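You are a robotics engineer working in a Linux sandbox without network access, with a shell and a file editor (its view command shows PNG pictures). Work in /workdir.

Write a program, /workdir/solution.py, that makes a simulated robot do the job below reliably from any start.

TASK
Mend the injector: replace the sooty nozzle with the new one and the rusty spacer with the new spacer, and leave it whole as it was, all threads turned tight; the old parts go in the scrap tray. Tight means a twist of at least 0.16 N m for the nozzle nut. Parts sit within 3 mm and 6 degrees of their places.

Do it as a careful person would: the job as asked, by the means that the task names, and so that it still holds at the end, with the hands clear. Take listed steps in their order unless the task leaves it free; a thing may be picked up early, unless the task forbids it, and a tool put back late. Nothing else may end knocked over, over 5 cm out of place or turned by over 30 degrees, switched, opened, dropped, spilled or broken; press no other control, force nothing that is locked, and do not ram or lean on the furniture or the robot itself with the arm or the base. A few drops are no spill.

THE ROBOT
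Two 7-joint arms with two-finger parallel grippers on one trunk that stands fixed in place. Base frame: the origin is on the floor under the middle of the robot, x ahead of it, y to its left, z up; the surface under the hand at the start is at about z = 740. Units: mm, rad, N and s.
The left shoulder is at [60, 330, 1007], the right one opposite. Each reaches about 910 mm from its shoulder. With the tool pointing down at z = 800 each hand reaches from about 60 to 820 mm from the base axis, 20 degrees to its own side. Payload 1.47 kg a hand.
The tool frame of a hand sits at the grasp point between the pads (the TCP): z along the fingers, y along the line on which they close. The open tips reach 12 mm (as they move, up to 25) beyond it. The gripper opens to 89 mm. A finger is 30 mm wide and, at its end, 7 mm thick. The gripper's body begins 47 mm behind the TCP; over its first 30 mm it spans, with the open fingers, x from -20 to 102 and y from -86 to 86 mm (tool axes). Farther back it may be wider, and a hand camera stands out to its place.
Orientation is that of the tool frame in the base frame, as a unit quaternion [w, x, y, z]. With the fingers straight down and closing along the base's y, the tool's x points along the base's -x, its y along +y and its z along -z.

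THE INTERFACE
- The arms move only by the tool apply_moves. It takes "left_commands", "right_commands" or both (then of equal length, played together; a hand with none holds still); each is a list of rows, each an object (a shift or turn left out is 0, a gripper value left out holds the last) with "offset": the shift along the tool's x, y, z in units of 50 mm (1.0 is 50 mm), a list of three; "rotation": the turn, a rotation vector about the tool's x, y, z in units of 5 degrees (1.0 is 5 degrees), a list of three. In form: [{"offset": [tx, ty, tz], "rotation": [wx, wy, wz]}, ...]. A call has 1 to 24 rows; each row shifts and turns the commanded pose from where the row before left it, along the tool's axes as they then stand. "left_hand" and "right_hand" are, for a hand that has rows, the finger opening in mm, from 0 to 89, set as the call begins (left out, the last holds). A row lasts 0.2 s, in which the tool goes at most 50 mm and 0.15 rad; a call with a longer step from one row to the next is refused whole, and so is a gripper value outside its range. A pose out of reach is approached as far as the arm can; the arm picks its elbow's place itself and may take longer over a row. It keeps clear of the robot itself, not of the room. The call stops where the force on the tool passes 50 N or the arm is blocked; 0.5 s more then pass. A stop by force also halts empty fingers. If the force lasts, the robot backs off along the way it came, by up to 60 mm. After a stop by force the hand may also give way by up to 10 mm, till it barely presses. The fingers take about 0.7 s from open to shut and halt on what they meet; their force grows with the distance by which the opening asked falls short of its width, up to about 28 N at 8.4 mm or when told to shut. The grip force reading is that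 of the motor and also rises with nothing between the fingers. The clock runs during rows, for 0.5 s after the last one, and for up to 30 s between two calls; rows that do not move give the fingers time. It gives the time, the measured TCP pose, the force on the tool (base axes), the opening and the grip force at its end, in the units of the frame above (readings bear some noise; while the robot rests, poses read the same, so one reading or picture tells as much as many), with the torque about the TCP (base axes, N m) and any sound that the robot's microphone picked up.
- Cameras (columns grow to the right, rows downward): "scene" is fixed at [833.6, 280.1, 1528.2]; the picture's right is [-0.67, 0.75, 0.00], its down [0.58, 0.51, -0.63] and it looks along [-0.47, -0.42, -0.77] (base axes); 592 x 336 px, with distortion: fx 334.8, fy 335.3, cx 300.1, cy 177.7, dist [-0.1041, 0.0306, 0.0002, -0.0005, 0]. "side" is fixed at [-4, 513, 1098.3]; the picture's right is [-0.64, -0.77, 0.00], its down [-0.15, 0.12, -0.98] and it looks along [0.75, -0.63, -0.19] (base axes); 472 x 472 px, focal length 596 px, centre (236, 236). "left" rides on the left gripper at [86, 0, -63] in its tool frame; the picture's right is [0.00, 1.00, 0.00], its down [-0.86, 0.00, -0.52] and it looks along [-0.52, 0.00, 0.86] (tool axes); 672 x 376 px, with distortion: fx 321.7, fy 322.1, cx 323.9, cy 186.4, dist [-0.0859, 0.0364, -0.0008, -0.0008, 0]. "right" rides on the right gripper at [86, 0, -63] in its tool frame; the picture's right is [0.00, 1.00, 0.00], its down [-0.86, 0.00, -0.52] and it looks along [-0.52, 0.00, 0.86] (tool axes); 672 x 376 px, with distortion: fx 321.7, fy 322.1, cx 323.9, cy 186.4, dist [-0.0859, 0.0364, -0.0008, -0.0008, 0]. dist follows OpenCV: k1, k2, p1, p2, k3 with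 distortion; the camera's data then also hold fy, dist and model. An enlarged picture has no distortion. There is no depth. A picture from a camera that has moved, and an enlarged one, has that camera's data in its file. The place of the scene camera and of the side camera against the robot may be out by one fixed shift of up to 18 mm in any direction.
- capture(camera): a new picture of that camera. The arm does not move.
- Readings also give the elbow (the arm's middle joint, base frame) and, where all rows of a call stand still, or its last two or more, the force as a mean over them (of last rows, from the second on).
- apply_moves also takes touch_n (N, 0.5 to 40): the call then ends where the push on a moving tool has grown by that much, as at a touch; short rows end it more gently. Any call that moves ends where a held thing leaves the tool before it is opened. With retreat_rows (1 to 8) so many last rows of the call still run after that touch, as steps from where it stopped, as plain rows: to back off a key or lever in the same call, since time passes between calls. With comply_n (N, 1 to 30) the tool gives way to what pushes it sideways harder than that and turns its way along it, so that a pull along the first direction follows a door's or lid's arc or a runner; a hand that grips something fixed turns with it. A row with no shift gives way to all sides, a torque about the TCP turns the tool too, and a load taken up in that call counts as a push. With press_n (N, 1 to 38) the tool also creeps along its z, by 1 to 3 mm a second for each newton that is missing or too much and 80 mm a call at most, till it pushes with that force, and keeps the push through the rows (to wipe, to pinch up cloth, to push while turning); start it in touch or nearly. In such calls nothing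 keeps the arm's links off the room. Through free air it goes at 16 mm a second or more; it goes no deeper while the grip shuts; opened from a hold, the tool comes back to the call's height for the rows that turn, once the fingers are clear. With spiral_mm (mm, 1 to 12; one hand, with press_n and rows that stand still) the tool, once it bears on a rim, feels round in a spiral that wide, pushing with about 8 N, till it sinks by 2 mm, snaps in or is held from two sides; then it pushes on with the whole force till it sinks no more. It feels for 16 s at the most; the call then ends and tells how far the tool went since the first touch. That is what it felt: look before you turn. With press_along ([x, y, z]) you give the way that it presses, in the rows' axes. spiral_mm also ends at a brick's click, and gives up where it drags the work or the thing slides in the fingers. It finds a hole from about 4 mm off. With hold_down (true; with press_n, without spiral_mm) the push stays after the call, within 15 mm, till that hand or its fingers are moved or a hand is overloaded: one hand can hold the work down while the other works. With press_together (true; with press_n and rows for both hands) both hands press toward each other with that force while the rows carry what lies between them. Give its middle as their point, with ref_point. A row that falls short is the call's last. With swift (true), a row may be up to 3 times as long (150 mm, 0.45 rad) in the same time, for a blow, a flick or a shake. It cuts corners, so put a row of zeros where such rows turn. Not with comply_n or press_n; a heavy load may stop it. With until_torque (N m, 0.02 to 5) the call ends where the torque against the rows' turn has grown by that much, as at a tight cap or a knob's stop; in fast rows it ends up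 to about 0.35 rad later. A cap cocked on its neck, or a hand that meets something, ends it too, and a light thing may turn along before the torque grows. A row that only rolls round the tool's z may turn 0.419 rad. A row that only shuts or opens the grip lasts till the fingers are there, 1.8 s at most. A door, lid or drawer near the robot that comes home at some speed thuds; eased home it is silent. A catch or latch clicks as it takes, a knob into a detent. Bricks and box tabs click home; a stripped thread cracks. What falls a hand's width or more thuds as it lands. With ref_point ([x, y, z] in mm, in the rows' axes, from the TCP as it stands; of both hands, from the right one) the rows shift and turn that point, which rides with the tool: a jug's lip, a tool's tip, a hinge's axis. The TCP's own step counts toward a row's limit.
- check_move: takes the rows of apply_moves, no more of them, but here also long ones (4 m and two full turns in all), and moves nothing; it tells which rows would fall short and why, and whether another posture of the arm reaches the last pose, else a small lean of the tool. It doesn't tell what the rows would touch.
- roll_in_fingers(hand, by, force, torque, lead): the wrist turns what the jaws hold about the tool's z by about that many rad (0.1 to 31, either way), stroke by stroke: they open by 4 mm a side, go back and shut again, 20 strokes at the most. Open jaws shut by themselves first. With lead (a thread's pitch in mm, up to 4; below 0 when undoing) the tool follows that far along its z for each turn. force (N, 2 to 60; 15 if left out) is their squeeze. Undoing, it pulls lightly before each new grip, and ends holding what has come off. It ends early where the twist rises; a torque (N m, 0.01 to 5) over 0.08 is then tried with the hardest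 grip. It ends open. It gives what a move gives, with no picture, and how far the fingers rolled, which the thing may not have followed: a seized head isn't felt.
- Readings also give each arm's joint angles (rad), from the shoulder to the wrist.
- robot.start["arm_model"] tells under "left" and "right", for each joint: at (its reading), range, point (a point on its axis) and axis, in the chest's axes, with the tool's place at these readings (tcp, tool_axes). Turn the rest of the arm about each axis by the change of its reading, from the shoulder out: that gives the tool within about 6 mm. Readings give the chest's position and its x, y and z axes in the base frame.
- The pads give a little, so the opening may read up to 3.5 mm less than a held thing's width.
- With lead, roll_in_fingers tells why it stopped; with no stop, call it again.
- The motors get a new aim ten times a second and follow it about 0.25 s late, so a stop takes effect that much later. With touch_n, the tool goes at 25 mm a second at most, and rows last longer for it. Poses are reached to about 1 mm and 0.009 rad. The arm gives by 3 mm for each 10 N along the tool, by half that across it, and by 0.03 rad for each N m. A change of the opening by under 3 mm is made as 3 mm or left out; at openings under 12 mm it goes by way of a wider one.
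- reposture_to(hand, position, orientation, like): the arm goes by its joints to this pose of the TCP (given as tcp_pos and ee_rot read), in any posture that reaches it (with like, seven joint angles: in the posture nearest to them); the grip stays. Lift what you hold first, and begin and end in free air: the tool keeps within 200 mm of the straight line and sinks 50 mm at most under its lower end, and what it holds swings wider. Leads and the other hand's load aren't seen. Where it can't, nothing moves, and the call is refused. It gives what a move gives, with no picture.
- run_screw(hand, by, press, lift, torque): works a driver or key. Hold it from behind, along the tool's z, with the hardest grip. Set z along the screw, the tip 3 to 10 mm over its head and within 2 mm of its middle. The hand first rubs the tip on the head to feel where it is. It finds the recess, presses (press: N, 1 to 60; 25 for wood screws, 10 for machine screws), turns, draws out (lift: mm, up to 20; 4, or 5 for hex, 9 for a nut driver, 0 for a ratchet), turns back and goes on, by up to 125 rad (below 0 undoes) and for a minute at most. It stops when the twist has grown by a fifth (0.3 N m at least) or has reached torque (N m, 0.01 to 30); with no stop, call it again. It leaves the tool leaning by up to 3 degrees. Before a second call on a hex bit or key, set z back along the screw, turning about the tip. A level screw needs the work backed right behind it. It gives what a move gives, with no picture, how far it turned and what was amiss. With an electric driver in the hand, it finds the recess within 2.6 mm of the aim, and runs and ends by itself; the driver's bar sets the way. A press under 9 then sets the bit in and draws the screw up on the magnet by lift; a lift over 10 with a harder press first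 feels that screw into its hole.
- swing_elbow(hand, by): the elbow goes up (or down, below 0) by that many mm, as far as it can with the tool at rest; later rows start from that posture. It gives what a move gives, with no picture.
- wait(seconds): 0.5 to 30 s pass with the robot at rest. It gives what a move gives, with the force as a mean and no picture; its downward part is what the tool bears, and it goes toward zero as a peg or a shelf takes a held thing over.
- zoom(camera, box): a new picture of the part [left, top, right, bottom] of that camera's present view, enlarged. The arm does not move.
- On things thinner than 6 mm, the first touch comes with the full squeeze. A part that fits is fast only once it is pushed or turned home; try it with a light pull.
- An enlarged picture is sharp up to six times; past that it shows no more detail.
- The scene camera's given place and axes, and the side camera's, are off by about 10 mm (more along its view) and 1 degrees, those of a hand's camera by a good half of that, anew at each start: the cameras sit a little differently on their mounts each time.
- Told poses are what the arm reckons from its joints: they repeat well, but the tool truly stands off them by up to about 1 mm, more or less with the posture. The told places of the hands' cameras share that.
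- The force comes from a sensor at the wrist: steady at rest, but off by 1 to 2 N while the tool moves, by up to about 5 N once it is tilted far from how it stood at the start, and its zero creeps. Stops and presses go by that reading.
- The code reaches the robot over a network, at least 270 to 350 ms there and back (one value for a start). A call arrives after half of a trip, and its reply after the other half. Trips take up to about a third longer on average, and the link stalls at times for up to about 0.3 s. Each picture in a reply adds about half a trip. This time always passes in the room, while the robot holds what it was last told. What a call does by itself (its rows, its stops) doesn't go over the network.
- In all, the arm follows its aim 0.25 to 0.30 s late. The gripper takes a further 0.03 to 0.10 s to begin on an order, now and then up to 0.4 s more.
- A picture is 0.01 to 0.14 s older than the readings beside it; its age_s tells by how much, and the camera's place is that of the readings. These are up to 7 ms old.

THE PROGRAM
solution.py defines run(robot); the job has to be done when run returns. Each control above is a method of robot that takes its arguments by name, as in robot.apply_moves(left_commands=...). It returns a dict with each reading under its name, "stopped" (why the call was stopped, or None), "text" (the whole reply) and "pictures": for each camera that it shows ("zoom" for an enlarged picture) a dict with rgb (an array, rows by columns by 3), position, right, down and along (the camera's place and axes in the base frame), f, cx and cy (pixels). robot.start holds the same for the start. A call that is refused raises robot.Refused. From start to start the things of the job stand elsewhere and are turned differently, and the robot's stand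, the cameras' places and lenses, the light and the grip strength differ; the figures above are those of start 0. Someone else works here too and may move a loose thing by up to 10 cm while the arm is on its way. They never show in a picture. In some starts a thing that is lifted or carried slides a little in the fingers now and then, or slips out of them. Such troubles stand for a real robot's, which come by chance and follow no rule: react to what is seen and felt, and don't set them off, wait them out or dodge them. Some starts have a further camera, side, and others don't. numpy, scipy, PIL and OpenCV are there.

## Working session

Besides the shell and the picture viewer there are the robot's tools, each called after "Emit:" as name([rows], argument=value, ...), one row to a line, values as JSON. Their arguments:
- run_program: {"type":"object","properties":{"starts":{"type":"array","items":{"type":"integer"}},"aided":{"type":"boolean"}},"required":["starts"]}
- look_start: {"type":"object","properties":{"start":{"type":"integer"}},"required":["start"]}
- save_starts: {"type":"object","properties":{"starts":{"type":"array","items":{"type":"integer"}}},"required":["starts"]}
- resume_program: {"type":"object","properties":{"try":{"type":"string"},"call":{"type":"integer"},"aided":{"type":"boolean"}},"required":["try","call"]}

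Start 0 reads:
time: 0.0
left_tcp_pos: [370.8, 125.8, 1169.3]
left_ee_rot: [0.0, -0.001, 1.0, 0.001]
left_contact_force: [0.1, 0.0, 0.1]
left_ft_torque: [0.0, 0.01, 0.0]
left_opening: 88.8
left_gripper_force: 0.0
left_joint angles: [0.904, -0.311, -0.25, 1.761, -0.077, 1.682, -2.482]
left_elbow: [45.0, 370.2, 1302.0]
right_tcp_pos: [342.2, -190.6, 1147.5]
right_ee_rot: [0.001, -0.001, 1.0, 0.0]
right_contact_force: [0.0, 0.1, 0.1]
right_ft_torque: [-0.02, 0.0, 0.0]
right_opening: 88.8
right_gripper_force: 0.1
right_joint angles: [0.36, -0.51, 0.066, 1.995, 0.031, 1.653, -2.721]
right_elbow: [-32.0, -361.0, 1288.0]
chest position: [-0.1, 0.1, 1006.8]
chest axes: [[1.0, 0.0004, 0.0], [-0.0004, 1.0, 0.0], [0.0, 0.0, 1.0]]
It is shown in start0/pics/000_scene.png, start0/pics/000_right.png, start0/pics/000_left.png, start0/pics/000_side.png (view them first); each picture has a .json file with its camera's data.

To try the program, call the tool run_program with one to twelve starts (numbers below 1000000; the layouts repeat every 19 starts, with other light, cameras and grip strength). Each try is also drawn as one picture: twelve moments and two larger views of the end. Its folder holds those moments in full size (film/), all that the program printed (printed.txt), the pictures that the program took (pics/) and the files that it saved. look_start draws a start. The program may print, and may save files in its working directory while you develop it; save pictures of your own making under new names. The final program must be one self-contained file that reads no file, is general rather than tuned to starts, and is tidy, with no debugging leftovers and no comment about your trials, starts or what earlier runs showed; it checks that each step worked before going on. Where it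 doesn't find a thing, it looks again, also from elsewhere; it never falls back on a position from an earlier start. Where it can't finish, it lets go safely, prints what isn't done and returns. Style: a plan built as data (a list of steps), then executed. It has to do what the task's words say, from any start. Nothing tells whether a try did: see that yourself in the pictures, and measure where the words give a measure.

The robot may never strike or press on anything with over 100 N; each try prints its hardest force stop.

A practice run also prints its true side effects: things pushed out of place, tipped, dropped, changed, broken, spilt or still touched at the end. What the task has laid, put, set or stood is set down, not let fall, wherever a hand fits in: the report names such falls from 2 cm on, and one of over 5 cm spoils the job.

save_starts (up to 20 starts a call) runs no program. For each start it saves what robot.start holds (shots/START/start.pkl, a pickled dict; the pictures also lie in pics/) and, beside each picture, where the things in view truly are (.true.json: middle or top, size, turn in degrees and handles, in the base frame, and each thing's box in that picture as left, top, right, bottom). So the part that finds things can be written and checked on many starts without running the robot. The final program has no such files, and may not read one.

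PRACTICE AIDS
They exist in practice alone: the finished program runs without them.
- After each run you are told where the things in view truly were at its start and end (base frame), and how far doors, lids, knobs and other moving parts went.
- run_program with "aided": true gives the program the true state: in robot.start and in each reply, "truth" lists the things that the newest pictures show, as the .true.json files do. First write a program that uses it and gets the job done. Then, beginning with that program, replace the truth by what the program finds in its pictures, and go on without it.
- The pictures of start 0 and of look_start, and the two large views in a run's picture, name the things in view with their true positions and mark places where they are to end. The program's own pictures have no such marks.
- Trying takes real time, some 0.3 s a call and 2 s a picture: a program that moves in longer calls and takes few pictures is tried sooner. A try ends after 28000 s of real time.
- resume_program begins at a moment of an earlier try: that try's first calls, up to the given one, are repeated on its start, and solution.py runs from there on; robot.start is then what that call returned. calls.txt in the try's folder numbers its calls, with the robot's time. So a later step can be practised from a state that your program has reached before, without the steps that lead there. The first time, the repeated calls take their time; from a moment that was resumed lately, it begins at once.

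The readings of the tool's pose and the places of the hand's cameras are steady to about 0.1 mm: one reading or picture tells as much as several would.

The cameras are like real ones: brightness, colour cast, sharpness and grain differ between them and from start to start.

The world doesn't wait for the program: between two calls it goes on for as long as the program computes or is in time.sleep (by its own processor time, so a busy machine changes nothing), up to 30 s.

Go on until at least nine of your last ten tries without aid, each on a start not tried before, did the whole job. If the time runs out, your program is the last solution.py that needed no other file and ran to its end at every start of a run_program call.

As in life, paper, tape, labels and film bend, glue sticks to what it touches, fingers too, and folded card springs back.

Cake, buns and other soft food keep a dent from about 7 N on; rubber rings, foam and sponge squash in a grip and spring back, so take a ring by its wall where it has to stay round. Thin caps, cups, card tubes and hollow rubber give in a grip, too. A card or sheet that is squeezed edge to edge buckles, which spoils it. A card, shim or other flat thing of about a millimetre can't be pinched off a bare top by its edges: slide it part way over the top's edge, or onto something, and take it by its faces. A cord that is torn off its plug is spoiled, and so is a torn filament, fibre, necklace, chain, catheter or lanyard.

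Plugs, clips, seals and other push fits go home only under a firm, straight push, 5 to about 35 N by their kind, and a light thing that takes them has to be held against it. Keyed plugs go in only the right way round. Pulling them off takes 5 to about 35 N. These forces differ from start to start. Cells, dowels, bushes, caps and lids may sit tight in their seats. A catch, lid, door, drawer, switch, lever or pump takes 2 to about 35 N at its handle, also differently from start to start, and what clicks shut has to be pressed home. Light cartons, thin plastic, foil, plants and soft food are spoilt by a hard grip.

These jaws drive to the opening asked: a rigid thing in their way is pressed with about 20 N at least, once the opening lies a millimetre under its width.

```bash
cd /workdir; ls -laR . | head -50; cat start0/pics/*.json; nproc; free -g
```

```text
.:
total 16
drwxr-xr-x  4 agent agent 4096 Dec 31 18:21 .
drwxr-xr-x 22 root  root  4096 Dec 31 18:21 ..
drwxr-xr-x  2 agent agent 4096 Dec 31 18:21 pics
drwxr-xr-x  3 agent agent 4096 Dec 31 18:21 start0

./pics:
total 8
drwxr-xr-x 2 agent agent 4096 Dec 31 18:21 .
drwxr-xr-x 4 agent agent 4096 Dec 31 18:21 ..

./start0:
total 12
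drwxr-xr-x 3 agent agent 4096 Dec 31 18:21 .
drwxr-xr-x 4 agent agent 4096 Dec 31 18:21 ..
drwxr-xr-x 2 agent agent 4096 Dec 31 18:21 pics

./start0/pics:
total 1300
drwxr-xr-x 2 agent agent   4096 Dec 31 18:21 .
drwxr-xr-x 3 agent agent   4096 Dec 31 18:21 ..
-rw-r--r-- 1 agent agent    273 Jan  1  1970 000_left.json
-rw-r--r-- 1 agent agent 379098 Jan  1  1970 000_left.png
-rw-r--r-- 1 agent agent    274 Jan  1  1970 000_right.json
-rw-r--r-- 1 agent agent 302461 Jan  1  1970 000_right.png
-rw-r--r-- 1 agent agent    274 Jan  1  1970 000_scene.json
-rw-r--r-- 1 agent agent 318734 Jan  1  1970 000_scene.png
-rw-r--r-- 1 agent agent    195 Jan  1  1970 000_side.json
-rw-r--r-- 1 agent agent 302558 Jan  1  1970 000_side.png
{"position": [285.3, 125.9, 1232.6], "right": [-0.0025, 1.0, 0.0017], "down": [0.8562, 0.0012, 0.5166], "along": [0.5166, 0.0028, -0.8562], "f": 321.7, "cx": 323.9, "cy": 186.4, "fy": 322.1, "dist": [-0.0859, 0.0364, -0.0008, -0.0008, 0], "model": "radial", "age_s": 0.093}{"position": [256.0, -190.1, 1210.5], "right": [-0.0022, 1.0, 0.0003], "down": [0.8553, 0.0017, 0.5181], "along": [0.5181, 0.0014, -0.8553], "f": 321.7, "cx": 323.9, "cy": 186.4, "fy": 322.1, "dist": [-0.0859, 0.0364, -0.0008, -0.0008, 0], "model": "radial", "age_s": 0.094}{"position": [833.6, 280.1, 1528.2], "right": [-0.6652, 0.7467, 0.0], "down": [0.5769, 0.5139, -0.6348], "along": [-0.474, -0.4223, -0.7726], "f": 334.8, "cx": 300.1, "cy": 177.7, "fy": 335.3, "dist": [-0.1041, 0.0306, 0.0002, -0.0005, 0], "model": "radial", "age_s": 0.083}{"position": [-4.0, 513.0, 1098.3], "right": [-0.6392, -0.7691, 0.0], "down": [-0.1475, 0.1226, -0.9814], "along": [0.7548, -0.6273, -0.1918], "f": 595.5, "cx": 236.0, "cy": 236.0, "age_s": 0.08}2
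               total        used        free      shared  buff/cache   available
Mem:               3           0           3           0           0           3
Swap:              0           0           0
```

View /workdir/start0/pics/000_scene.png

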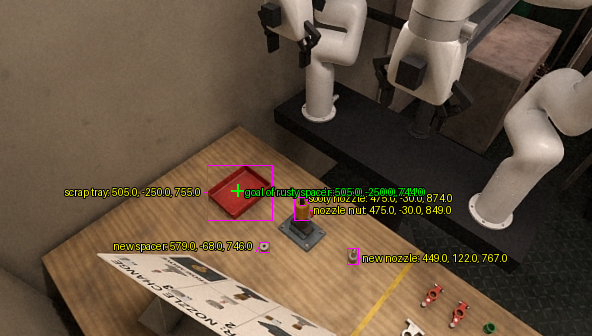

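View /workdir/start0/pics/000_right.png

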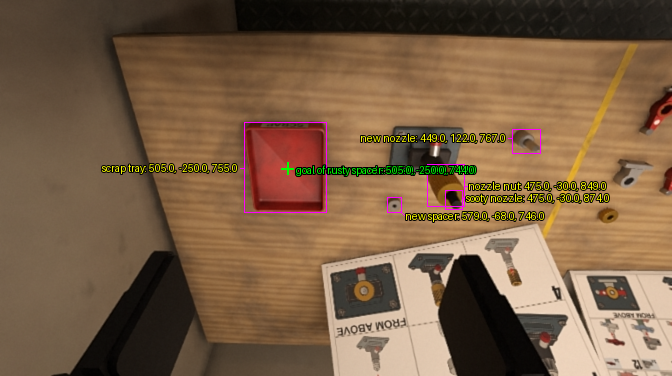

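View /workdir/start0/pics/000_left.png

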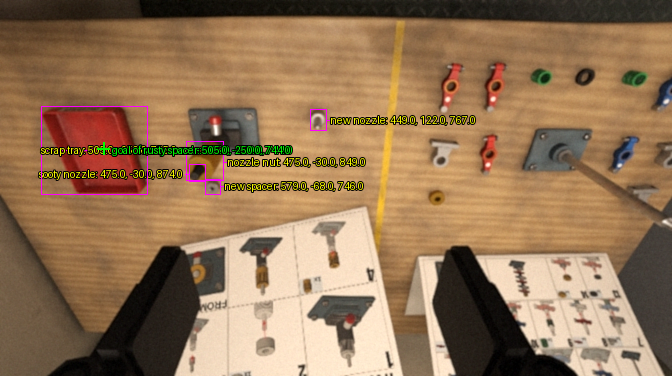

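View /workdir/start0/pics/000_side.png

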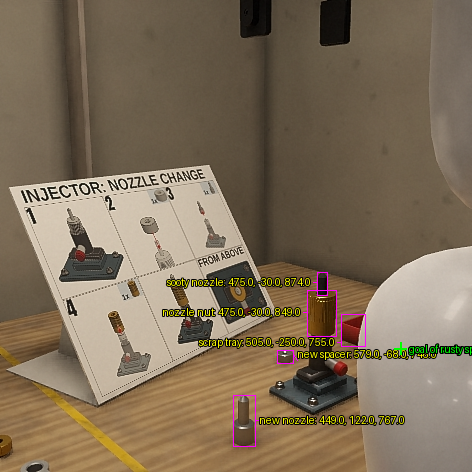

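Emit:
save_starts(starts=[0,1,2,3,4,5,6,7,8,9,10,11,12,13,14,15,16,17,18])

```text
shots/0: start.pkl, pics/000_scene.true.json, pics/000_right.true.json, pics/000_left.true.json, pics/000_side.true.json
shots/1: start.pkl, pics/000_scene.true.json, pics/000_right.true.json, pics/000_left.true.json, pics/000_side.true.json
shots/2: start.pkl, pics/000_scene.true.json, pics/000_right.true.json, pics/000_left.true.json, pics/000_side.true.json
shots/3: start.pkl, pics/000_scene.true.json, pics/000_right.true.json, pics/000_left.true.json, pics/000_side.true.json
shots/4: start.pkl, pics/000_scene.true.json, pics/000_right.true.json, pics/000_left.true.json, pics/000_side.true.json
shots/5: start.pkl, pics/000_scene.true.json, pics/000_right.true.json, pics/000_left.true.json, pics/000_side.true.json
shots/6: start.pkl, pics/000_scene.true.json, pics/000_right.true.json, pics/000_left.true.json, pics/000_side.true.json
shots/7: start.pkl, pics/000_scene.true.json, pics/000_right.true.json, pics/000_left.true.json, pics/000_side.true.json
shots/8: start.pkl, pics/000_scene.true.json, pics/000_right.true.json, pics/000_left.true.json, pics/000_side.true.json
shots/9: start.pkl, pics/000_scene.true.json, pics/000_right.true.json, pics/000_left.true.json, pics/000_side.true.json
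shots/10: start.pkl, pics/000_scene.true.json, pics/000_right.true.json, pics/000_left.true.json, pics/000_side.true.json
shots/11: start.pkl, pics/000_scene.true.json, pics/000_right.true.json, pics/000_left.true.json, pics/000_side.true.json
shots/12: start.pkl, pics/000_scene.true.json, pics/000_right.true.json, pics/000_left.true.json, pics/000_side.true.json
shots/13: start.pkl, pics/000_scene.true.json, pics/000_right.true.json, pics/000_left.true.json, pics/000_side.true.json
shots/14: start.pkl, pics/000_scene.true.json, pics/000_right.true.json, pics/000_left.true.json, pics/000_side.true.json
shots/15: start.pkl, pics/000_scene.true.json, pics/000_right.true.json, pics/000_left.true.json, pics/000_side.true.json
shots/16: start.pkl, pics/000_scene.true.json, pics/000_right.true.json, pics/000_left.true.json, pics/000_side.true.json
shots/17: start.pkl, pics/000_scene.true.json, pics/000_right.true.json, pics/000_left.true.json, pics/000_side.true.json
shots/18: start.pkl, pics/000_scene.true.json, pics/000_right.true.json, pics/000_left.true.json, pics/000_side.true.json
```

```bash
cd /workdir; ls; ls shots/0 shots/0/pics; python3 -c "import numpy, scipy, cv2, PIL; print(numpy.__version__, scipy.__version__, cv2.__version__, PIL.__version__)"; python3 --version; pip list 2>/dev/null
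```

```text
pics
shots
start0
shots/0:
pics
start.pkl

shots/0/pics:
000_left.json
000_left.png
000_left.true.json
000_right.json
000_right.png
000_right.true.json
000_scene.json
000_scene.png
000_scene.true.json
000_side.json
000_side.png
000_side.true.json
2.3.5 1.16.1 4.12.0 12.3.0
Python 3.13.15
```

```bash
cd /workdir; cat shots/0/pics/000_scene.true.json; echo; cat shots/0/pics/000_right.true.json; echo; python3 -c "
import pickle
s=pickle.load(open('shots/0/start.pkl','rb'))
for k,v in s.items():
    if k=='pictures':
        for c,p in v.items(): print(c,{a:(b if a!='rgb' else b.shape) for a,b in p.items()})
    else: print(k,':',v)
"
python3 - <<'E'
import json,pickle,glob
for i in range(19):
    s=pickle.load(open(f'/workdir/shots/{i}/start.pkl','rb'))
    d={}
    for f in glob.glob(f'/workdir/shots/{i}/pics/*.true.json'):
        t=json.load(open(f))
        t=t if isinstance(t,list) else t.get('things',t)
        for o in t:
            d[o['name']]=o
    print(i,s['left_tcp_pos'],s['right_tcp_pos'],s.get('chest position'))
    for k,o in d.items(): print('    ',{a:b for a,b in o.items() if a!='box'})
E
```

```text
{"time_s": 0.0, "things": [{"name": "new spacer", "centre": [579.0, -68.0, 746.0], "size": [24.0, 24.0, 12.0], "yaw": 162.0, "tilt": 0, "foot_top_z": [740.0, 752.0], "box": [259, 242, 269, 252]}, {"name": "new nozzle", "centre": [449.0, 122.0, 767.0], "size": [24.0, 24.0, 54.0], "yaw": -9.0, "tilt": 0, "foot_top_z": [740.0, 794.0], "box": [347, 248, 358, 264]}, {"name": "nozzle nut", "centre": [475.0, -30.0, 849.0], "size": [35.0, 35.0, 51.0], "yaw": -90.0, "tilt": 0, "foot_top_z": [823.0, 874.0], "box": [294, 197, 309, 220]}, {"name": "sooty nozzle", "centre": [475.0, -30.0, 874.0], "size": [24.0, 24.0, 54.0], "yaw": -90.0, "tilt": 0, "foot_top_z":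 [847.0, 901.0], "box": [299, 195, 305, 205]}, {"name": "scrap tray", "top": [505.0, -250.0, 744.0], "size": [110.0, 140.0], "yaw": -90.0}, {"name": "scrap tray", "centre": [505.0, -250.0, 755.0], "size": [120.0, 150.0, 30.0], "yaw": -90.0, "tilt": 0, "foot_top_z": [740.0, 770.0], "box": [207, 165, 272, 220]}]}
{"time_s": 0.0, "things": [{"name": "new spacer", "centre": [579.0, -68.0, 746.0], "size": [24.0, 24.0, 12.0], "yaw": 162.0, "tilt": 0, "foot_top_z": [740.0, 752.0], "box": [387, 197, 401, 212]}, {"name": "new nozzle", "centre": [449.0, 122.0, 767.0], "size": [24.0, 24.0, 54.0], "yaw": -9.0, "tilt": 0, "foot_top_z": [740.0, 794.0], "box": [512, 129, 540, 153]}, {"name": "nozzle nut", "centre": [475.0, -30.0, 849.0], "size": [35.0, 35.0, 51.0], "yaw": -90.0, "tilt": 0, "foot_top_z": [823.0, 874.0], "box": [427, 164, 464, 206]}, {"name": "sooty nozzle", "centre": [475.0, -30.0, 874.0], "size": [24.0, 24.0, 54.0], "yaw": -90.0, "tilt": 0, "foot_top_z": [847.0, 901.0], "box": [445, 190, 462, 209]}, {"name": "scrap tray", "top": [505.0, -250.0, 744.0], "size": [110.0, 140.0], "yaw": -90.0}, {"name": "scrap tray", "centre": [505.0, -250.0, 755.0], "size": [120.0, 150.0, 30.0], "yaw": -90.0, "tilt": 0, "foot_top_z": [740.0, 770.0], "box": [244, 122, 326, 212]}]}
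stopped : None
text : time: 0.0
left_tcp_pos: [370.8, 125.8, 1169.3]
left_ee_rot: [0.0, -0.001, 1.0, 0.001]
left_contact_force: [0.1, 0.0, 0.1]
left_ft_torque: [0.0, 0.01, 0.0]
left_opening: 88.8
left_gripper_force: 0.0
left_joint angles: [0.904, -0.311, -0.25, 1.761, -0.077, 1.682, -2.482]
left_elbow: [45.0, 370.2, 1302.0]
right_tcp_pos: [342.2, -190.6, 1147.5]
right_ee_rot: [0.001, -0.001, 1.0, 0.0]
right_contact_force: [0.0, 0.1, 0.1]
right_ft_torque: [-0.02, 0.0, 0.0]
right_opening: 88.8
right_gripper_force: 0.1
right_joint angles: [0.36, -0.51, 0.066, 1.995, 0.031, 1.653, -2.721]
right_elbow: [-32.0, -361.0, 1288.0]
chest position: [-0.1, 0.1, 1006.8]
chest axes: [[1.0, 0.0004, 0.0], [-0.0004, 1.0, 0.0], [0.0, 0.0, 1.0]]
time : 0.0
left_tcp_pos : [370.8, 125.8, 1169.3]
left_ee_rot : [0.0, -0.001, 1.0, 0.001]
left_contact_force : [0.1, 0.0, 0.1]
left_ft_torque : [0.0, 0.01, 0.0]
left_opening : 88.8
left_gripper_force : 0.0
left_joint angles : [0.904, -0.311, -0.25, 1.761, -0.077, 1.682, -2.482]
left_elbow : [45.0, 370.2, 1302.0]
right_tcp_pos : [342.2, -190.6, 1147.5]
right_ee_rot : [0.001, -0.001, 1.0, 0.0]
right_contact_force : [0.0, 0.1, 0.1]
right_ft_torque : [-0.02, 0.0, 0.0]
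right_opening : 88.8
right_gripper_force : 0.1
right_joint angles : [0.36, -0.51, 0.066, 1.995, 0.031, 1.653, -2.721]
right_elbow : [-32.0, -361.0, 1288.0]
chest position : [-0.1, 0.1, 1006.8]
chest axes : [[1.0, 0.0004, 0.0], [-0.0004, 1.0, 0.0], [0.0, 0.0, 1.0]]
scene {'position': array([ 833.6,  280.1, 1528.2]), 'right': array([-0.6652,  0.7467,  0.    ]), 'down': array([ 0.5769,  0.5139, -0.6348]), 'along': array([-0.474 , -0.4223, -0.7726]), 'f': 334.8, 'cx': 300.1, 'cy': 177.7, 'fy': 335.3, 'dist': array([-0.1041,  0.0306,  0.0002, -0.0005,  0.    ]), 'model': 'radial', 'age_s': 0.083, 'rgb': (336, 592, 3)}
right {'position': array([ 256. , -190.1, 1210.5]), 'right': array([-2.2e-03,  1.0e+00,  3.0e-04]), 'down': array([0.8553, 0.0017, 0.5181]), 'along': array([ 0.5181,  0.0014, -0.8553]), 'f': 321.7, 'cx': 323.9, 'cy': 186.4, 'fy': 322.1, 'dist': array([-0.0859,  0.0364, -0.0008, -0.0008,  0.    ]), 'model': 'radial', 'age_s': 0.094, 'rgb': (376, 672, 3)}
left {'position': array([ 285.3,  125.9, 1232.6]), 'right': array([-0.0025,  1.    ,  0.0017]), 'down': array([0.8562, 0.0012, 0.5166]), 'along': array([ 0.5166,  0.0028, -0.8562]), 'f': 321.7, 'cx': 323.9, 'cy': 186.4, 'fy': 322.1, 'dist': array([-0.0859,  0.0364, -0.0008, -0.0008,  0.    ]), 'model': 'radial', 'age_s': 0.093, 'rgb': (376, 672, 3)}
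side {'position': array([  -4. ,  513. , 1098.3]), 'right': array([-0.6392, -0.7691,  0.    ]), 'down': array([-0.1475,  0.1226, -0.9814]), 'along': array([ 0.7548, -0.6273, -0.1918]), 'f': 595.5, 'cx': 236.0, 'cy': 236.0, 'age_s': 0.08, 'rgb': (472, 472, 3)}
arm_model : {'left': {'at': [0.90443, -0.31015, -0.24923, 1.76069, -0.07645, 1.68267, -2.48238], 'range': [[-3.05433, 3.05433], [-2.02458, 2.05949], [-3.05433, 3.05433], [-0.05236, 3.15905], [-3.05433, 3.05433], [-1.65806, 3.10669], [-3.05433, 3.05433]], 'point': [[60.0, 330.0, 0.0], [60.0, 330.0, 0.0], [4.7, 400.3, 279.0], [44.8, 370.2, 294.5], [310.9, 171.9, 409.3], [310.9, 171.9, 409.3], [371.0, 125.5, 312.2]], 'axis': [[0.0, 0.0, -1.0], [0.786, 0.6182, 0.0], [0.1887, -0.2399, -0.9523], [0.6166, 0.7837, -0.0753], [-0.7862, 0.6079, -0.1108], [0.6116, 0.7911, 0.0005], [0.0003, -0.0009, 1.0]], 'slides': [False, False, False, False, False, False, False], 'tcp': [371.0, 125.6, 162.4], 'tool_axes': [[-1.0, -0.0012, 0.0003], [-0.0012, 1.0, 0.0009], [-0.0003, 0.0009, -1.0]]}, 'right': {'at': [0.36006, -0.50929, 0.0672, 1.99526, 0.03159, 1.65335, -2.72132], 'range': [[-3.05433, 3.05433], [-2.02458, 2.05949], [-3.05433, 3.05433], [-0.05236, 3.15905], [-3.05433, 3.05433], [-1.65806, 3.10669], [-3.05433, 3.05433]], 'point': [[60.0, -330.0, 0.0], [60.0, -330.0, 0.0], [-73.7, -380.3, 255.8], [-32.1, -360.9, 281.4], [272.3, -221.6, 387.3], [272.3, -221.6, 387.3], [341.8, -190.6, 290.4]], 'axis': [[0.0, 0.0, 1.0], [-0.3523, 0.9359, 0.0], [-0.4563, -0.1718, 0.8731], [-0.4064, 0.9131, -0.0327], [0.9093, 0.4077, 0.0838], [-0.409, 0.9125, -0.0013], [0.0017, -0.0006, -1.0]], 'slides': [False, False, False, False, False, False, False], 'tcp': [342.1, -190.7, 140.6], 'tool_axes': [[-1.0, -0.001, -0.0017], [-0.001, 1.0, -0.0006], [0.0017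, -0.0006, -1.0]]}}
0 [370.8, 125.8, 1169.3] [342.2, -190.6, 1147.5] [-0.1, 0.1, 1006.8]
     {'name': 'new spacer', 'centre': [579.0, -68.0, 746.0], 'size': [24.0, 24.0, 12.0], 'yaw': 162.0, 'tilt': 0, 'foot_top_z': [740.0, 752.0]}
     {'name': 'new nozzle', 'centre': [449.0, 122.0, 767.0], 'size': [24.0, 24.0, 54.0], 'yaw': -9.0, 'tilt': 0, 'foot_top_z': [740.0, 794.0]}
     {'name': 'nozzle nut', 'centre': [475.0, -30.0, 849.0], 'size': [35.0, 35.0, 51.0], 'yaw': -90.0, 'tilt': 0, 'foot_top_z': [823.0, 874.0]}
     {'name': 'sooty nozzle', 'centre': [475.0, -30.0, 874.0], 'size': [24.0, 24.0, 54.0], 'yaw': -90.0, 'tilt': 0, 'foot_top_z': [847.0, 901.0]}
     {'name': 'scrap tray', 'centre': [505.0, -250.0, 755.0], 'size': [120.0, 150.0, 30.0], 'yaw': -90.0, 'tilt': 0, 'foot_top_z': [740.0, 770.0]}
1 [357.8, 158.5, 1163.2] [418.0, -199.1, 1084.0] [0.1, 0.3, 1007.0]
     {'name': 'new spacer', 'centre': [464.0, -81.0, 746.0], 'size': [24.0, 24.0, 12.0], 'yaw': -3.0, 'tilt': 0, 'foot_top_z': [740.0, 752.0]}
     {'name': 'new nozzle', 'centre': [523.0, 173.0, 767.0], 'size': [24.0, 24.0, 54.0], 'yaw': 27.0, 'tilt': 0, 'foot_top_z': [740.0, 794.0]}
     {'name': 'nozzle nut', 'centre': [575.0, -30.0, 849.0], 'size': [35.0, 35.0, 51.0], 'yaw': -90.0, 'tilt': 0, 'foot_top_z': [823.0, 874.0]}
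     {'name': 'sooty nozzle', 'centre': [575.0, -30.0, 874.0], 'size': [24.0, 24.0, 54.0], 'yaw': -90.0, 'tilt': 0, 'foot_top_z': [847.0, 901.0]}
     {'name': 'scrap tray', 'centre': [605.0, -250.0, 755.0], 'size': [120.0, 150.0, 30.0], 'yaw': -90.0, 'tilt': 0, 'foot_top_z': [740.0, 770.0]}
2 [365.7, 140.0, 1123.4] [362.2, -148.7, 1102.9] [-0.2, -0.0, 1007.1]
     {'name': 'new spacer', 'centre': [533.0, 142.0, 746.0], 'size': [24.0, 24.0, 12.0], 'yaw': 90.0, 'tilt': 0, 'foot_top_z': [740.0, 752.0]}
     {'name': 'new nozzle', 'centre': [296.0, 152.0, 767.0], 'size': [24.0, 24.0, 54.0], 'yaw': 21.0, 'tilt': 0, 'foot_top_z': [740.0, 794.0]}
     {'name': 'nozzle nut', 'centre': [425.0, -30.0, 849.0], 'size': [35.0, 35.0, 51.0], 'yaw': -90.0, 'tilt': 0, 'foot_top_z': [823.0, 874.0]}
     {'name': 'sooty nozzle', 'centre': [425.0, -30.0, 874.0], 'size': [24.0, 24.0, 54.0], 'yaw': -90.0, 'tilt': 0, 'foot_top_z': [847.0, 901.0]}
     {'name': 'scrap tray', 'centre': [455.0, -250.0, 755.0], 'size': [120.0, 150.0, 30.0], 'yaw': -90.0, 'tilt': 0, 'foot_top_z': [740.0, 770.0]}
     {'name': 'exhaust rocker', 'centre': [351.0, 325.0, 747.0], 'size': [75.0, 27.0, 14.0], 'yaw': -6.0, 'tilt': 0, 'foot_top_z': [740.0, 754.0]}
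     {'name': 'shaft pedestal', 'centre': [461.0, 331.0, 749.0], 'size': [48.0, 46.0, 18.0], 'yaw': -96.0, 'tilt': 0, 'foot_top_z': [740.0, 758.0]}
3 [357.6, 159.9, 1097.8] [353.2, -169.6, 1138.2] [0.0, -0.2, 1007.1]
     {'name': 'new spacer', 'centre': [468.0, 62.0, 746.0], 'size': [24.0, 24.0, 12.0], 'yaw': 132.0, 'tilt': 0, 'foot_top_z': [740.0, 752.0]}
     {'name': 'new nozzle', 'centre': [461.0, 220.0, 767.0], 'size': [24.0, 24.0, 54.0], 'yaw': -17.0, 'tilt': 0, 'foot_top_z': [740.0, 794.0]}
     {'name': 'nozzle nut', 'centre': [375.0, -30.0, 849.0], 'size': [35.0, 35.0, 51.0], 'yaw': -90.0, 'tilt': 0, 'foot_top_z': [823.0, 874.0]}
     {'name': 'sooty nozzle', 'centre': [375.0, -30.0, 874.0], 'size': [24.0, 24.0, 54.0], 'yaw': -90.0, 'tilt': 0, 'foot_top_z': [847.0, 901.0]}
     {'name': 'scrap tray', 'centre': [405.0, -250.0, 755.0], 'size': [120.0, 150.0, 30.0], 'yaw': -90.0, 'tilt': 0, 'foot_top_z': [740.0, 770.0]}
     {'name': 'shaft pedestal', 'centre': [411.0, 331.0, 749.0], 'size': [48.0, 46.0, 18.0], 'yaw': -96.0, 'tilt': 0, 'foot_top_z': [740.0, 758.0]}
     {'name': 'exhaust rocker', 'centre': [414.0, 416.0, 747.0], 'size': [75.0, 27.0, 14.0], 'yaw': 7.0, 'tilt': 0, 'foot_top_z': [740.0, 754.0]}
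     {'name': 'shaft nut', 'centre': [500.0, 340.0, 747.0], 'size': [28.0, 28.0, 14.0], 'yaw': 90.0, 'tilt': 0, 'foot_top_z': [740.0, 754.0]}
     {'name': 'leaflet', 'centre': [663.0, -111.0, 873.0], 'size': [420.0, 193.0, 265.0], 'yaw': -71.0, 'tilt': 0, 'foot_top_z': [740.0, 1005.0]}
4 [366.4, 137.7, 1140.3] [354.8, -165.8, 1169.3] [-0.0, -0.3, 1006.9]
     {'name': 'new spacer', 'centre': [376.0, 83.0, 746.0], 'size': [24.0, 24.0, 12.0], 'yaw': 9.0, 'tilt': 0, 'foot_top_z': [740.0, 752.0]}
     {'name': 'new nozzle', 'centre': [439.0, -96.0, 767.0], 'size': [24.0, 24.0, 54.0], 'yaw': 153.0, 'tilt': 0, 'foot_top_z': [740.0, 794.0]}
     {'name': 'nozzle nut', 'centre': [375.0, -30.0, 849.0], 'size': [35.0, 35.0, 51.0], 'yaw': -90.0, 'tilt': 0, 'foot_top_z': [823.0, 874.0]}
     {'name': 'sooty nozzle', 'centre': [375.0, -30.0, 874.0], 'size': [24.0, 24.0, 54.0], 'yaw': -90.0, 'tilt': 0, 'foot_top_z': [847.0, 901.0]}
     {'name': 'scrap tray', 'centre': [514.0, 57.0, 755.0], 'size': [120.0, 150.0, 30.0], 'yaw': -82.0, 'tilt': 0, 'foot_top_z': [740.0, 770.0]}
     {'name': 'shaft pedestal', 'centre': [411.0, 331.0, 749.0], 'size': [48.0, 46.0, 18.0], 'yaw': -96.0, 'tilt': 0, 'foot_top_z': [740.0, 758.0]}
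     {'name': 'exhaust rocker', 'centre': [301.0, 325.0, 747.0], 'size': [75.0, 27.0, 14.0], 'yaw': -6.0, 'tilt': 0, 'foot_top_z': [740.0, 754.0]}
5 [367.1, 136.3, 1132.6] [354.3, -166.7, 1155.4] [-0.2, -0.1, 1007.1]
     {'name': 'new spacer', 'centre': [278.0, 187.0, 746.0], 'size': [24.0, 24.0, 12.0], 'yaw': 136.0, 'tilt': 0, 'foot_top_z': [740.0, 752.0]}
     {'name': 'new nozzle', 'centre': [435.0, -102.0, 767.0], 'size': [24.0, 24.0, 54.0], 'yaw': 63.0, 'tilt': 0, 'foot_top_z': [740.0, 794.0]}
     {'name': 'nozzle nut', 'centre': [375.0, -30.0, 849.0], 'size': [35.0, 35.0, 51.0], 'yaw': -90.0, 'tilt': 0, 'foot_top_z': [823.0, 874.0]}
     {'name': 'sooty nozzle', 'centre': [375.0, -30.0, 874.0], 'size': [24.0, 24.0, 54.0], 'yaw': -90.0, 'tilt': 0, 'foot_top_z': [847.0, 901.0]}
     {'name': 'scrap tray', 'centre': [405.0, -250.0, 755.0], 'size': [120.0, 150.0, 30.0], 'yaw': -90.0, 'tilt': 0, 'foot_top_z': [740.0, 770.0]}
     {'name': 'shaft pedestal', 'centre': [411.0, 331.0, 749.0], 'size': [48.0, 46.0, 18.0], 'yaw': -96.0, 'tilt': 0, 'foot_top_z': [740.0, 758.0]}
     {'name': 'exhaust rocker', 'centre': [301.0, 325.0, 747.0], 'size': [75.0, 27.0, 14.0], 'yaw': -6.0, 'tilt': 0, 'foot_top_z': [740.0, 754.0]}
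6 [383.6, 77.0, 1095.4] [348.9, -176.9, 1160.5] [-0.0, -0.1, 1007.1]
     {'name': 'new spacer', 'centre': [585.0, 135.0, 746.0], 'size': [24.0, 24.0, 12.0], 'yaw': -66.0, 'tilt': 0, 'foot_top_z': [740.0, 752.0]}
     {'name': 'new nozzle', 'centre': [513.0, 51.0, 767.0], 'size': [24.0, 24.0, 54.0], 'yaw': 90.0, 'tilt': 0, 'foot_top_z': [740.0, 794.0]}
     {'name': 'nozzle nut', 'centre': [475.0, -130.0, 849.0], 'size': [35.0, 35.0, 51.0], 'yaw': -90.0, 'tilt': 0, 'foot_top_z': [823.0, 874.0]}
     {'name': 'sooty nozzle', 'centre': [475.0, -130.0, 874.0], 'size': [24.0, 24.0, 54.0], 'yaw': -90.0, 'tilt': 0, 'foot_top_z': [847.0, 901.0]}
     {'name': 'scrap tray', 'top': [505.0, -350.0, 744.0], 'size': [110.0, 140.0], 'yaw': -90.0}
     {'name': 'exhaust rocker', 'centre': [514.0, 316.0, 747.0], 'size': [75.0, 27.0, 14.0], 'yaw': 7.0, 'tilt': 0, 'foot_top_z': [740.0, 754.0]}
     {'name': 'shaft pedestal', 'centre': [511.0, 231.0, 749.0], 'size': [48.0, 46.0, 18.0], 'yaw': -96.0, 'tilt': 0, 'foot_top_z': [740.0, 758.0]}
     {'name': 'shaft nut', 'centre': [600.0, 240.0, 747.0], 'size': [28.0, 28.0, 14.0], 'yaw': 90.0, 'tilt': 0, 'foot_top_z': [740.0, 754.0]}
     {'name': 'spacer spring', 'centre': [380.0, 365.0, 750.0], 'size': [22.0, 22.0, 20.0], 'yaw': -90.0, 'tilt': 0, 'foot_top_z': [740.0, 760.0]}
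7 [381.2, 89.1, 1115.1] [316.9, -230.4, 1178.0] [0.1, -0.1, 1007.1]
     {'name': 'new spacer', 'centre': [664.0, -119.0, 746.0], 'size': [24.0, 24.0, 12.0], 'yaw': 46.0, 'tilt': 0, 'foot_top_z': [740.0, 752.0]}
     {'name': 'new nozzle', 'centre': [512.0, -139.0, 767.0], 'size': [24.0, 24.0, 54.0], 'yaw': 64.0, 'tilt': 0, 'foot_top_z': [740.0, 794.0]}
     {'name': 'nozzle nut', 'centre': [575.0, -30.0, 849.0], 'size': [35.0, 35.0, 51.0], 'yaw': -90.0, 'tilt': 0, 'foot_top_z': [823.0, 874.0]}
     {'name': 'sooty nozzle', 'centre': [575.0, -30.0, 874.0], 'size': [24.0, 24.0, 54.0], 'yaw': -90.0, 'tilt': 0, 'foot_top_z': [847.0, 901.0]}
     {'name': 'scrap tray', 'top': [605.0, -250.0, 744.0], 'size': [110.0, 140.0], 'yaw': -90.0}
8 [364.6, 141.7, 1113.5] [348.7, -177.6, 1145.7] [0.0, 0.1, 1007.0]
     {'name': 'new spacer', 'centre': [480.0, -9.0, 746.0], 'size': [24.0, 24.0, 12.0], 'yaw': -74.0, 'tilt': 0, 'foot_top_z': [740.0, 752.0]}
     {'name': 'new nozzle', 'centre': [506.0, 87.0, 767.0], 'size': [24.0, 24.0, 54.0], 'yaw': -59.0, 'tilt': 0, 'foot_top_z': [740.0, 794.0]}
     {'name': 'nozzle nut', 'centre': [575.0, -30.0, 849.0], 'size': [35.0, 35.0, 51.0], 'yaw': -90.0, 'tilt': 0, 'foot_top_z': [823.0, 874.0]}
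     {'name': 'sooty nozzle', 'centre': [575.0, -30.0, 874.0], 'size': [24.0, 24.0, 54.0], 'yaw': -90.0, 'tilt': 0, 'foot_top_z': [847.0, 901.0]}
     {'name': 'scrap tray', 'top': [605.0, -250.0, 744.0], 'size': [110.0, 140.0], 'yaw': -90.0}
     {'name': 'exhaust rocker', 'centre': [501.0, 325.0, 747.0], 'size': [75.0, 27.0, 14.0], 'yaw': -6.0, 'tilt': 0, 'foot_top_z': [740.0, 754.0]}
9 [387.3, 59.5, 1182.1] [390.2, -247.1, 1118.5] [-0.1, 0.0, 1006.9]
     {'name': 'new spacer', 'centre': [534.0, 27.0, 746.0], 'size': [24.0, 24.0, 12.0], 'yaw': 170.0, 'tilt': 0, 'foot_top_z': [740.0, 752.0]}
     {'name': 'new nozzle', 'centre': [286.0, -85.0, 767.0], 'size': [24.0, 24.0, 54.0], 'yaw': 139.0, 'tilt': 0, 'foot_top_z': [740.0, 794.0]}
     {'name': 'nozzle nut', 'centre': [375.0, -30.0, 849.0], 'size': [35.0, 35.0, 51.0], 'yaw': -90.0, 'tilt': 0, 'foot_top_z': [823.0, 874.0]}
     {'name': 'sooty nozzle', 'centre': [375.0, -30.0, 874.0], 'size': [24.0, 24.0, 54.0], 'yaw': -90.0, 'tilt': 0, 'foot_top_z': [847.0, 901.0]}
     {'name': 'scrap tray', 'centre': [405.0, -250.0, 755.0], 'size': [120.0, 150.0, 30.0], 'yaw': -90.0, 'tilt': 0, 'foot_top_z': [740.0, 770.0]}
10 [424.0, 183.8, 1082.6] [349.0, -177.5, 1113.7] [0.0, -0.0, 1006.9]
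     {'name': 'new spacer', 'centre': [407.0, 95.0, 746.0], 'size': [24.0, 24.0, 12.0], 'yaw': 26.0, 'tilt': 0, 'foot_top_z': [740.0, 752.0]}
     {'name': 'new nozzle', 'centre': [457.0, 171.0, 767.0], 'size': [24.0, 24.0, 54.0], 'yaw': 46.0, 'tilt': 0, 'foot_top_z': [740.0, 794.0]}
     {'name': 'nozzle nut', 'centre': [375.0, -30.0, 849.0], 'size': [35.0, 35.0, 51.0], 'yaw': -90.0, 'tilt': 0, 'foot_top_z': [823.0, 874.0]}
     {'name': 'sooty nozzle', 'centre': [375.0, -30.0, 874.0], 'size': [24.0, 24.0, 54.0], 'yaw': -90.0, 'tilt': 0, 'foot_top_z': [847.0, 901.0]}
     {'name': 'scrap tray', 'centre': [405.0, -250.0, 755.0], 'size': [120.0, 150.0, 30.0], 'yaw': -90.0, 'tilt': 0, 'foot_top_z': [740.0, 770.0]}
     {'name': 'shaft pedestal', 'centre': [411.0, 331.0, 749.0], 'size': [48.0, 46.0, 18.0], 'yaw': -96.0, 'tilt': 0, 'foot_top_z': [740.0, 758.0]}
     {'name': 'shaft nut', 'centre': [500.0, 340.0, 747.0], 'size': [28.0, 28.0, 14.0], 'yaw': 90.0, 'tilt': 0, 'foot_top_z': [740.0, 754.0]}
     {'name': 'exhaust rocker', 'centre': [299.0, 396.0, 747.0], 'size': [75.0, 27.0, 14.0], 'yaw': 2.0, 'tilt': 0, 'foot_top_z': [740.0, 754.0]}
     {'name': 'leaflet', 'centre': [668.0, -15.0, 873.0], 'size': [420.0, 193.0, 265.0], 'yaw': -71.0, 'tilt': 0, 'foot_top_z': [740.0, 1005.0]}
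11 [367.9, 133.9, 1099.4] [364.5, -142.8, 1102.6] [-0.1, -0.1, 1007.1]
     {'name': 'new spacer', 'centre': [487.0, -6.0, 746.0], 'size': [24.0, 24.0, 12.0], 'yaw': -171.0, 'tilt': 0, 'foot_top_z': [740.0, 752.0]}
     {'name': 'new nozzle', 'centre': [369.0, 189.0, 767.0], 'size': [24.0, 24.0, 54.0], 'yaw': 143.0, 'tilt': 0, 'foot_top_z': [740.0, 794.0]}
     {'name': 'nozzle nut', 'centre': [375.0, -30.0, 849.0], 'size': [35.0, 35.0, 51.0], 'yaw': -90.0, 'tilt': 0, 'foot_top_z': [823.0, 874.0]}
     {'name': 'sooty nozzle', 'centre': [375.0, -30.0, 874.0], 'size': [24.0, 24.0, 54.0], 'yaw': -90.0, 'tilt': 0, 'foot_top_z': [847.0, 901.0]}
     {'name': 'scrap tray', 'centre': [405.0, -250.0, 755.0], 'size': [120.0, 150.0, 30.0], 'yaw': -90.0, 'tilt': 0, 'foot_top_z': [740.0, 770.0]}
     {'name': 'shaft pedestal', 'centre': [411.0, 331.0, 749.0], 'size': [48.0, 46.0, 18.0], 'yaw': -96.0, 'tilt': 0, 'foot_top_z': [740.0, 758.0]}
     {'name': 'exhaust rocker', 'centre': [299.0, 396.0, 747.0], 'size': [75.0, 27.0, 14.0], 'yaw': 2.0, 'tilt': 0, 'foot_top_z': [740.0, 754.0]}
     {'name': 'shaft nut', 'centre': [500.0, 340.0, 747.0], 'size': [28.0, 28.0, 14.0], 'yaw': 90.0, 'tilt': 0, 'foot_top_z': [740.0, 754.0]}
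12 [371.6, 123.3, 1088.2] [345.3, -184.7, 1159.7] [0.0, 0.0, 1006.9]
     {'name': 'new spacer', 'centre': [279.0, 42.0, 746.0], 'size': [24.0, 24.0, 12.0], 'yaw': 53.0, 'tilt': 0, 'foot_top_z': [740.0, 752.0]}
     {'name': 'new nozzle', 'centre': [394.0, 99.0, 767.0], 'size': [24.0, 24.0, 54.0], 'yaw': 29.0, 'tilt': 0, 'foot_top_z': [740.0, 794.0]}
     {'name': 'nozzle nut', 'centre': [375.0, -30.0, 849.0], 'size': [35.0, 35.0, 51.0], 'yaw': -90.0, 'tilt': 0, 'foot_top_z': [823.0, 874.0]}
     {'name': 'sooty nozzle', 'centre': [375.0, -30.0, 874.0], 'size': [24.0, 24.0, 54.0], 'yaw': -90.0, 'tilt': 0, 'foot_top_z': [847.0, 901.0]}
     {'name': 'scrap tray', 'centre': [405.0, -250.0, 755.0], 'size': [120.0, 150.0, 30.0], 'yaw': -90.0, 'tilt': 0, 'foot_top_z': [740.0, 770.0]}
     {'name': 'shaft pedestal', 'centre': [411.0, 331.0, 749.0], 'size': [48.0, 46.0, 18.0], 'yaw': -96.0, 'tilt': 0, 'foot_top_z': [740.0, 758.0]}
     {'name': 'exhaust rocker', 'centre': [299.0, 396.0, 747.0], 'size': [75.0, 27.0, 14.0], 'yaw': 2.0, 'tilt': 0, 'foot_top_z': [740.0, 754.0]}
     {'name': 'shaft nut', 'centre': [500.0, 340.0, 747.0], 'size': [28.0, 28.0, 14.0], 'yaw': 90.0, 'tilt': 0, 'foot_top_z': [740.0, 754.0]}
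13 [416.0, 203.3, 1079.3] [360.6, -152.4, 1103.1] [0.0, 0.0, 1007.1]
     {'name': 'new spacer', 'centre': [516.0, 32.0, 746.0], 'size': [24.0, 24.0, 12.0], 'yaw': -97.0, 'tilt': 0, 'foot_top_z': [740.0, 752.0]}
     {'name': 'new nozzle', 'centre': [272.0, 252.0, 767.0], 'size': [24.0, 24.0, 54.0], 'yaw': -92.0, 'tilt': 0, 'foot_top_z': [740.0, 794.0]}
     {'name': 'nozzle nut', 'centre': [375.0, -30.0, 849.0], 'size': [35.0, 35.0, 51.0], 'yaw': -90.0, 'tilt': 0, 'foot_top_z': [823.0, 874.0]}
     {'name': 'sooty nozzle', 'centre': [375.0, -30.0, 874.0], 'size': [24.0, 24.0, 54.0], 'yaw': -90.0, 'tilt': 0, 'foot_top_z': [847.0, 901.0]}
     {'name': 'scrap tray', 'centre': [405.0, -250.0, 755.0], 'size': [120.0, 150.0, 30.0], 'yaw': -90.0, 'tilt': 0, 'foot_top_z': [740.0, 770.0]}
     {'name': 'shaft pedestal', 'centre': [411.0, 331.0, 749.0], 'size': [48.0, 46.0, 18.0], 'yaw': -96.0, 'tilt': 0, 'foot_top_z': [740.0, 758.0]}
     {'name': 'shaft nut', 'centre': [500.0, 340.0, 747.0], 'size': [28.0, 28.0, 14.0], 'yaw': 90.0, 'tilt': 0, 'foot_top_z': [740.0, 754.0]}
     {'name': 'exhaust rocker', 'centre': [299.0, 396.0, 747.0], 'size': [75.0, 27.0, 14.0], 'yaw': 2.0, 'tilt': 0, 'foot_top_z': [740.0, 754.0]}
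     {'name': 'leaflet', 'centre': [731.0, 75.0, 873.0], 'size': [420.0, 193.0, 265.0], 'yaw': -94.0, 'tilt': 0, 'foot_top_z': [740.0, 1005.0]}
     {'name': 'spacer spring', 'centre': [280.0, 465.0, 750.0], 'size': [22.0, 22.0, 20.0], 'yaw': -90.0, 'tilt': 0, 'foot_top_z': [740.0, 760.0]}
14 [384.5, 77.4, 1127.1] [371.2, -276.8, 1113.9] [0.2, 0.0, 1007.2]
     {'name': 'new spacer', 'centre': [522.0, -63.0, 746.0], 'size': [24.0, 24.0, 12.0], 'yaw': 0.0, 'tilt': 0, 'foot_top_z': [740.0, 752.0]}
     {'name': 'new nozzle', 'centre': [344.0, -147.0, 767.0], 'size': [24.0, 24.0, 54.0], 'yaw': -139.0, 'tilt': 0, 'foot_top_z': [740.0, 794.0]}
     {'name': 'nozzle nut', 'centre': [375.0, -30.0, 849.0], 'size': [35.0, 35.0, 51.0], 'yaw': -90.0, 'tilt': 0, 'foot_top_z': [823.0, 874.0]}
     {'name': 'sooty nozzle', 'centre': [375.0, -30.0, 874.0], 'size': [24.0, 24.0, 54.0], 'yaw': -90.0, 'tilt': 0, 'foot_top_z': [847.0, 901.0]}
     {'name': 'scrap tray', 'centre': [405.0, -250.0, 755.0], 'size': [120.0, 150.0, 30.0], 'yaw': -90.0, 'tilt': 0, 'foot_top_z': [740.0, 770.0]}
15 [386.2, 64.8, 1098.0] [460.0, -437.2, 1106.9] [0.1, 0.1, 1006.9]
     {'name': 'new spacer', 'centre': [380.0, 60.0, 746.0], 'size': [24.0, 24.0, 12.0], 'yaw': -26.0, 'tilt': 0, 'foot_top_z': [740.0, 752.0]}
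     {'name': 'new nozzle', 'centre': [493.0, -6.0, 767.0], 'size': [24.0, 24.0, 54.0], 'yaw': 45.0, 'tilt': 0, 'foot_top_z': [740.0, 794.0]}
     {'name': 'nozzle nut', 'centre': [375.0, -130.0, 849.0], 'size': [35.0, 35.0, 51.0], 'yaw': -90.0, 'tilt': 0, 'foot_top_z': [823.0, 874.0]}
     {'name': 'sooty nozzle', 'centre': [375.0, -130.0, 874.0], 'size': [24.0, 24.0, 54.0], 'yaw': -90.0, 'tilt': 0, 'foot_top_z': [847.0, 901.0]}
     {'name': 'scrap tray', 'centre': [405.0, -350.0, 755.0], 'size': [120.0, 150.0, 30.0], 'yaw': -90.0, 'tilt': 0, 'foot_top_z': [740.0, 770.0]}
     {'name': 'shaft pedestal', 'centre': [411.0, 231.0, 749.0], 'size': [48.0, 46.0, 18.0], 'yaw': -96.0, 'tilt': 0, 'foot_top_z': [740.0, 758.0]}
     {'name': 'exhaust rocker', 'centre': [414.0, 316.0, 747.0], 'size': [75.0, 27.0, 14.0], 'yaw': 7.0, 'tilt': 0, 'foot_top_z': [740.0, 754.0]}
     {'name': 'shaft nut', 'centre': [500.0, 240.0, 747.0], 'size': [28.0, 28.0, 14.0], 'yaw': 90.0, 'tilt': 0, 'foot_top_z': [740.0, 754.0]}
16 [379.8, 92.6, 1112.6] [318.6, -227.6, 1181.0] [0.1, 0.2, 1007.1]
     {'name': 'new spacer', 'centre': [414.0, 50.0, 746.0], 'size': [24.0, 24.0, 12.0], 'yaw': 43.0, 'tilt': 0, 'foot_top_z': [740.0, 752.0]}
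     {'name': 'new nozzle', 'centre': [536.0, -16.0, 767.0], 'size': [24.0, 24.0, 54.0], 'yaw': -34.0, 'tilt': 0, 'foot_top_z': [740.0, 794.0]}
     {'name': 'nozzle nut', 'centre': [425.0, -80.0, 849.0], 'size': [35.0, 35.0, 51.0], 'yaw': -90.0, 'tilt': 0, 'foot_top_z': [823.0, 874.0]}
     {'name': 'sooty nozzle', 'centre': [425.0, -80.0, 874.0], 'size': [24.0, 24.0, 54.0], 'yaw': -90.0, 'tilt': 0, 'foot_top_z': [847.0, 901.0]}
     {'name': 'scrap tray', 'top': [455.0, -300.0, 744.0], 'size': [110.0, 140.0], 'yaw': -90.0}
     {'name': 'exhaust rocker', 'centre': [349.0, 346.0, 747.0], 'size': [75.0, 27.0, 14.0], 'yaw': 2.0, 'tilt': 0, 'foot_top_z': [740.0, 754.0]}
     {'name': 'shaft pedestal', 'centre': [461.0, 281.0, 749.0], 'size': [48.0, 46.0, 18.0], 'yaw': -96.0, 'tilt': 0, 'foot_top_z': [740.0, 758.0]}
     {'name': 'shaft nut', 'centre': [550.0, 290.0, 747.0], 'size': [28.0, 28.0, 14.0], 'yaw': 90.0, 'tilt': 0, 'foot_top_z': [740.0, 754.0]}
17 [367.9, 134.3, 1116.8] [369.8, -129.6, 1127.5] [0.2, 0.0, 1007.0]
     {'name': 'new spacer', 'centre': [377.0, 210.0, 746.0], 'size': [24.0, 24.0, 12.0], 'yaw': 77.0, 'tilt': 0, 'foot_top_z': [740.0, 752.0]}
     {'name': 'new nozzle', 'centre': [298.0, 80.0, 767.0], 'size': [24.0, 24.0, 54.0], 'yaw': -137.0, 'tilt': 0, 'foot_top_z': [740.0, 794.0]}
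     {'name': 'nozzle nut', 'centre': [375.0, -30.0, 849.0], 'size': [35.0, 35.0, 51.0], 'yaw': -90.0, 'tilt': 0, 'foot_top_z': [823.0, 874.0]}
     {'name': 'sooty nozzle', 'centre': [375.0, -30.0, 874.0], 'size': [24.0, 24.0, 54.0], 'yaw': -90.0, 'tilt': 0, 'foot_top_z': [847.0, 901.0]}
     {'name': 'scrap tray', 'centre': [405.0, -250.0, 755.0], 'size': [120.0, 150.0, 30.0], 'yaw': -90.0, 'tilt': 0, 'foot_top_z': [740.0, 770.0]}
     {'name': 'shaft pedestal', 'centre': [411.0, 331.0, 749.0], 'size': [48.0, 46.0, 18.0], 'yaw': -96.0, 'tilt': 0, 'foot_top_z': [740.0, 758.0]}
     {'name': 'exhaust rocker', 'centre': [301.0, 325.0, 747.0], 'size': [75.0, 27.0, 14.0], 'yaw': -6.0, 'tilt': 0, 'foot_top_z': [740.0, 754.0]}
     {'name': 'shaft nut', 'centre': [500.0, 340.0, 747.0], 'size': [28.0, 28.0, 14.0], 'yaw': 90.0, 'tilt': 0, 'foot_top_z': [740.0, 754.0]}
18 [359.5, 155.9, 1169.0] [362.1, -147.9, 1082.4] [-0.0, -0.1, 1006.9]
     {'name': 'new spacer', 'centre': [482.0, 267.0, 746.0], 'size': [24.0, 24.0, 12.0], 'yaw': 21.0, 'tilt': 0, 'foot_top_z': [740.0, 752.0]}
     {'name': 'new nozzle', 'centre': [373.0, -83.0, 767.0], 'size': [24.0, 24.0, 54.0], 'yaw': 169.0, 'tilt': 0, 'foot_top_z': [740.0, 794.0]}
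     {'name': 'nozzle nut', 'centre': [475.0, -30.0, 849.0], 'size': [35.0, 35.0, 51.0], 'yaw': -90.0, 'tilt': 0, 'foot_top_z': [823.0, 874.0]}
     {'name': 'sooty nozzle', 'centre': [475.0, -30.0, 874.0], 'size': [24.0, 24.0, 54.0], 'yaw': -90.0, 'tilt': 0, 'foot_top_z': [847.0, 901.0]}
     {'name': 'scrap tray', 'centre': [505.0, -250.0, 755.0], 'size': [120.0, 150.0, 30.0], 'yaw': -90.0, 'tilt': 0, 'foot_top_z': [740.0, 770.0]}
```

```bash
cd /workdir; mkdir -p dev view; cat > dev/mont.py <<'E'
import sys, pickle, numpy as np, cv2
def mont(ims, cols, path, scale=1.0):
    h=max(i.shape[0] for i in ims); w=max(i.shape[1] for i in ims)
    rows=(len(ims)+cols-1)//cols
    M=np.zeros((rows*h,cols*w,3),np.uint8)
    for k,i in enumerate(ims):
        M[(k//cols)*h:(k//cols)*h+i.shape[0],(k%cols)*w:(k%cols)*w+i.shape[1]]=i
    if scale!=1: M=cv2.resize(M,None,fx=scale,fy=scale,interpolation=cv2.INTER_AREA if scale<1 else cv2.INTER_CUBIC)
    cv2.imwrite(path,M[:,:,::-1])
E
python3 - <<'E'
import sys; sys.path.insert(0,'dev')
from mont import *
for cam in ['scene','right','left']:
    ims=[]
    for i in range(19):
        s=pickle.load(open(f'shots/{i}/start.pkl','rb'))
        im=s['pictures'][cam]['rgb'].copy()
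        cv2.putText(im,str(i),(5,25),0,0.9,(255,255,0),2)
        ims.append(im)
    mont(ims[:9],3,f'view/{cam}_a.png'); mont(ims[9:18],3,f'view/{cam}_b.png')
s=pickle.load(open(f'shots/0/start.pkl','rb'))
im=s['pictures']['side']['rgb']
cv2.imwrite('view/side0.png',cv2.resize(im[150:460,0:380],None,fx=4,fy=4,interpolation=cv2.INTER_CUBIC)[:,:,::-1])
E
```

```text
(no output)
```

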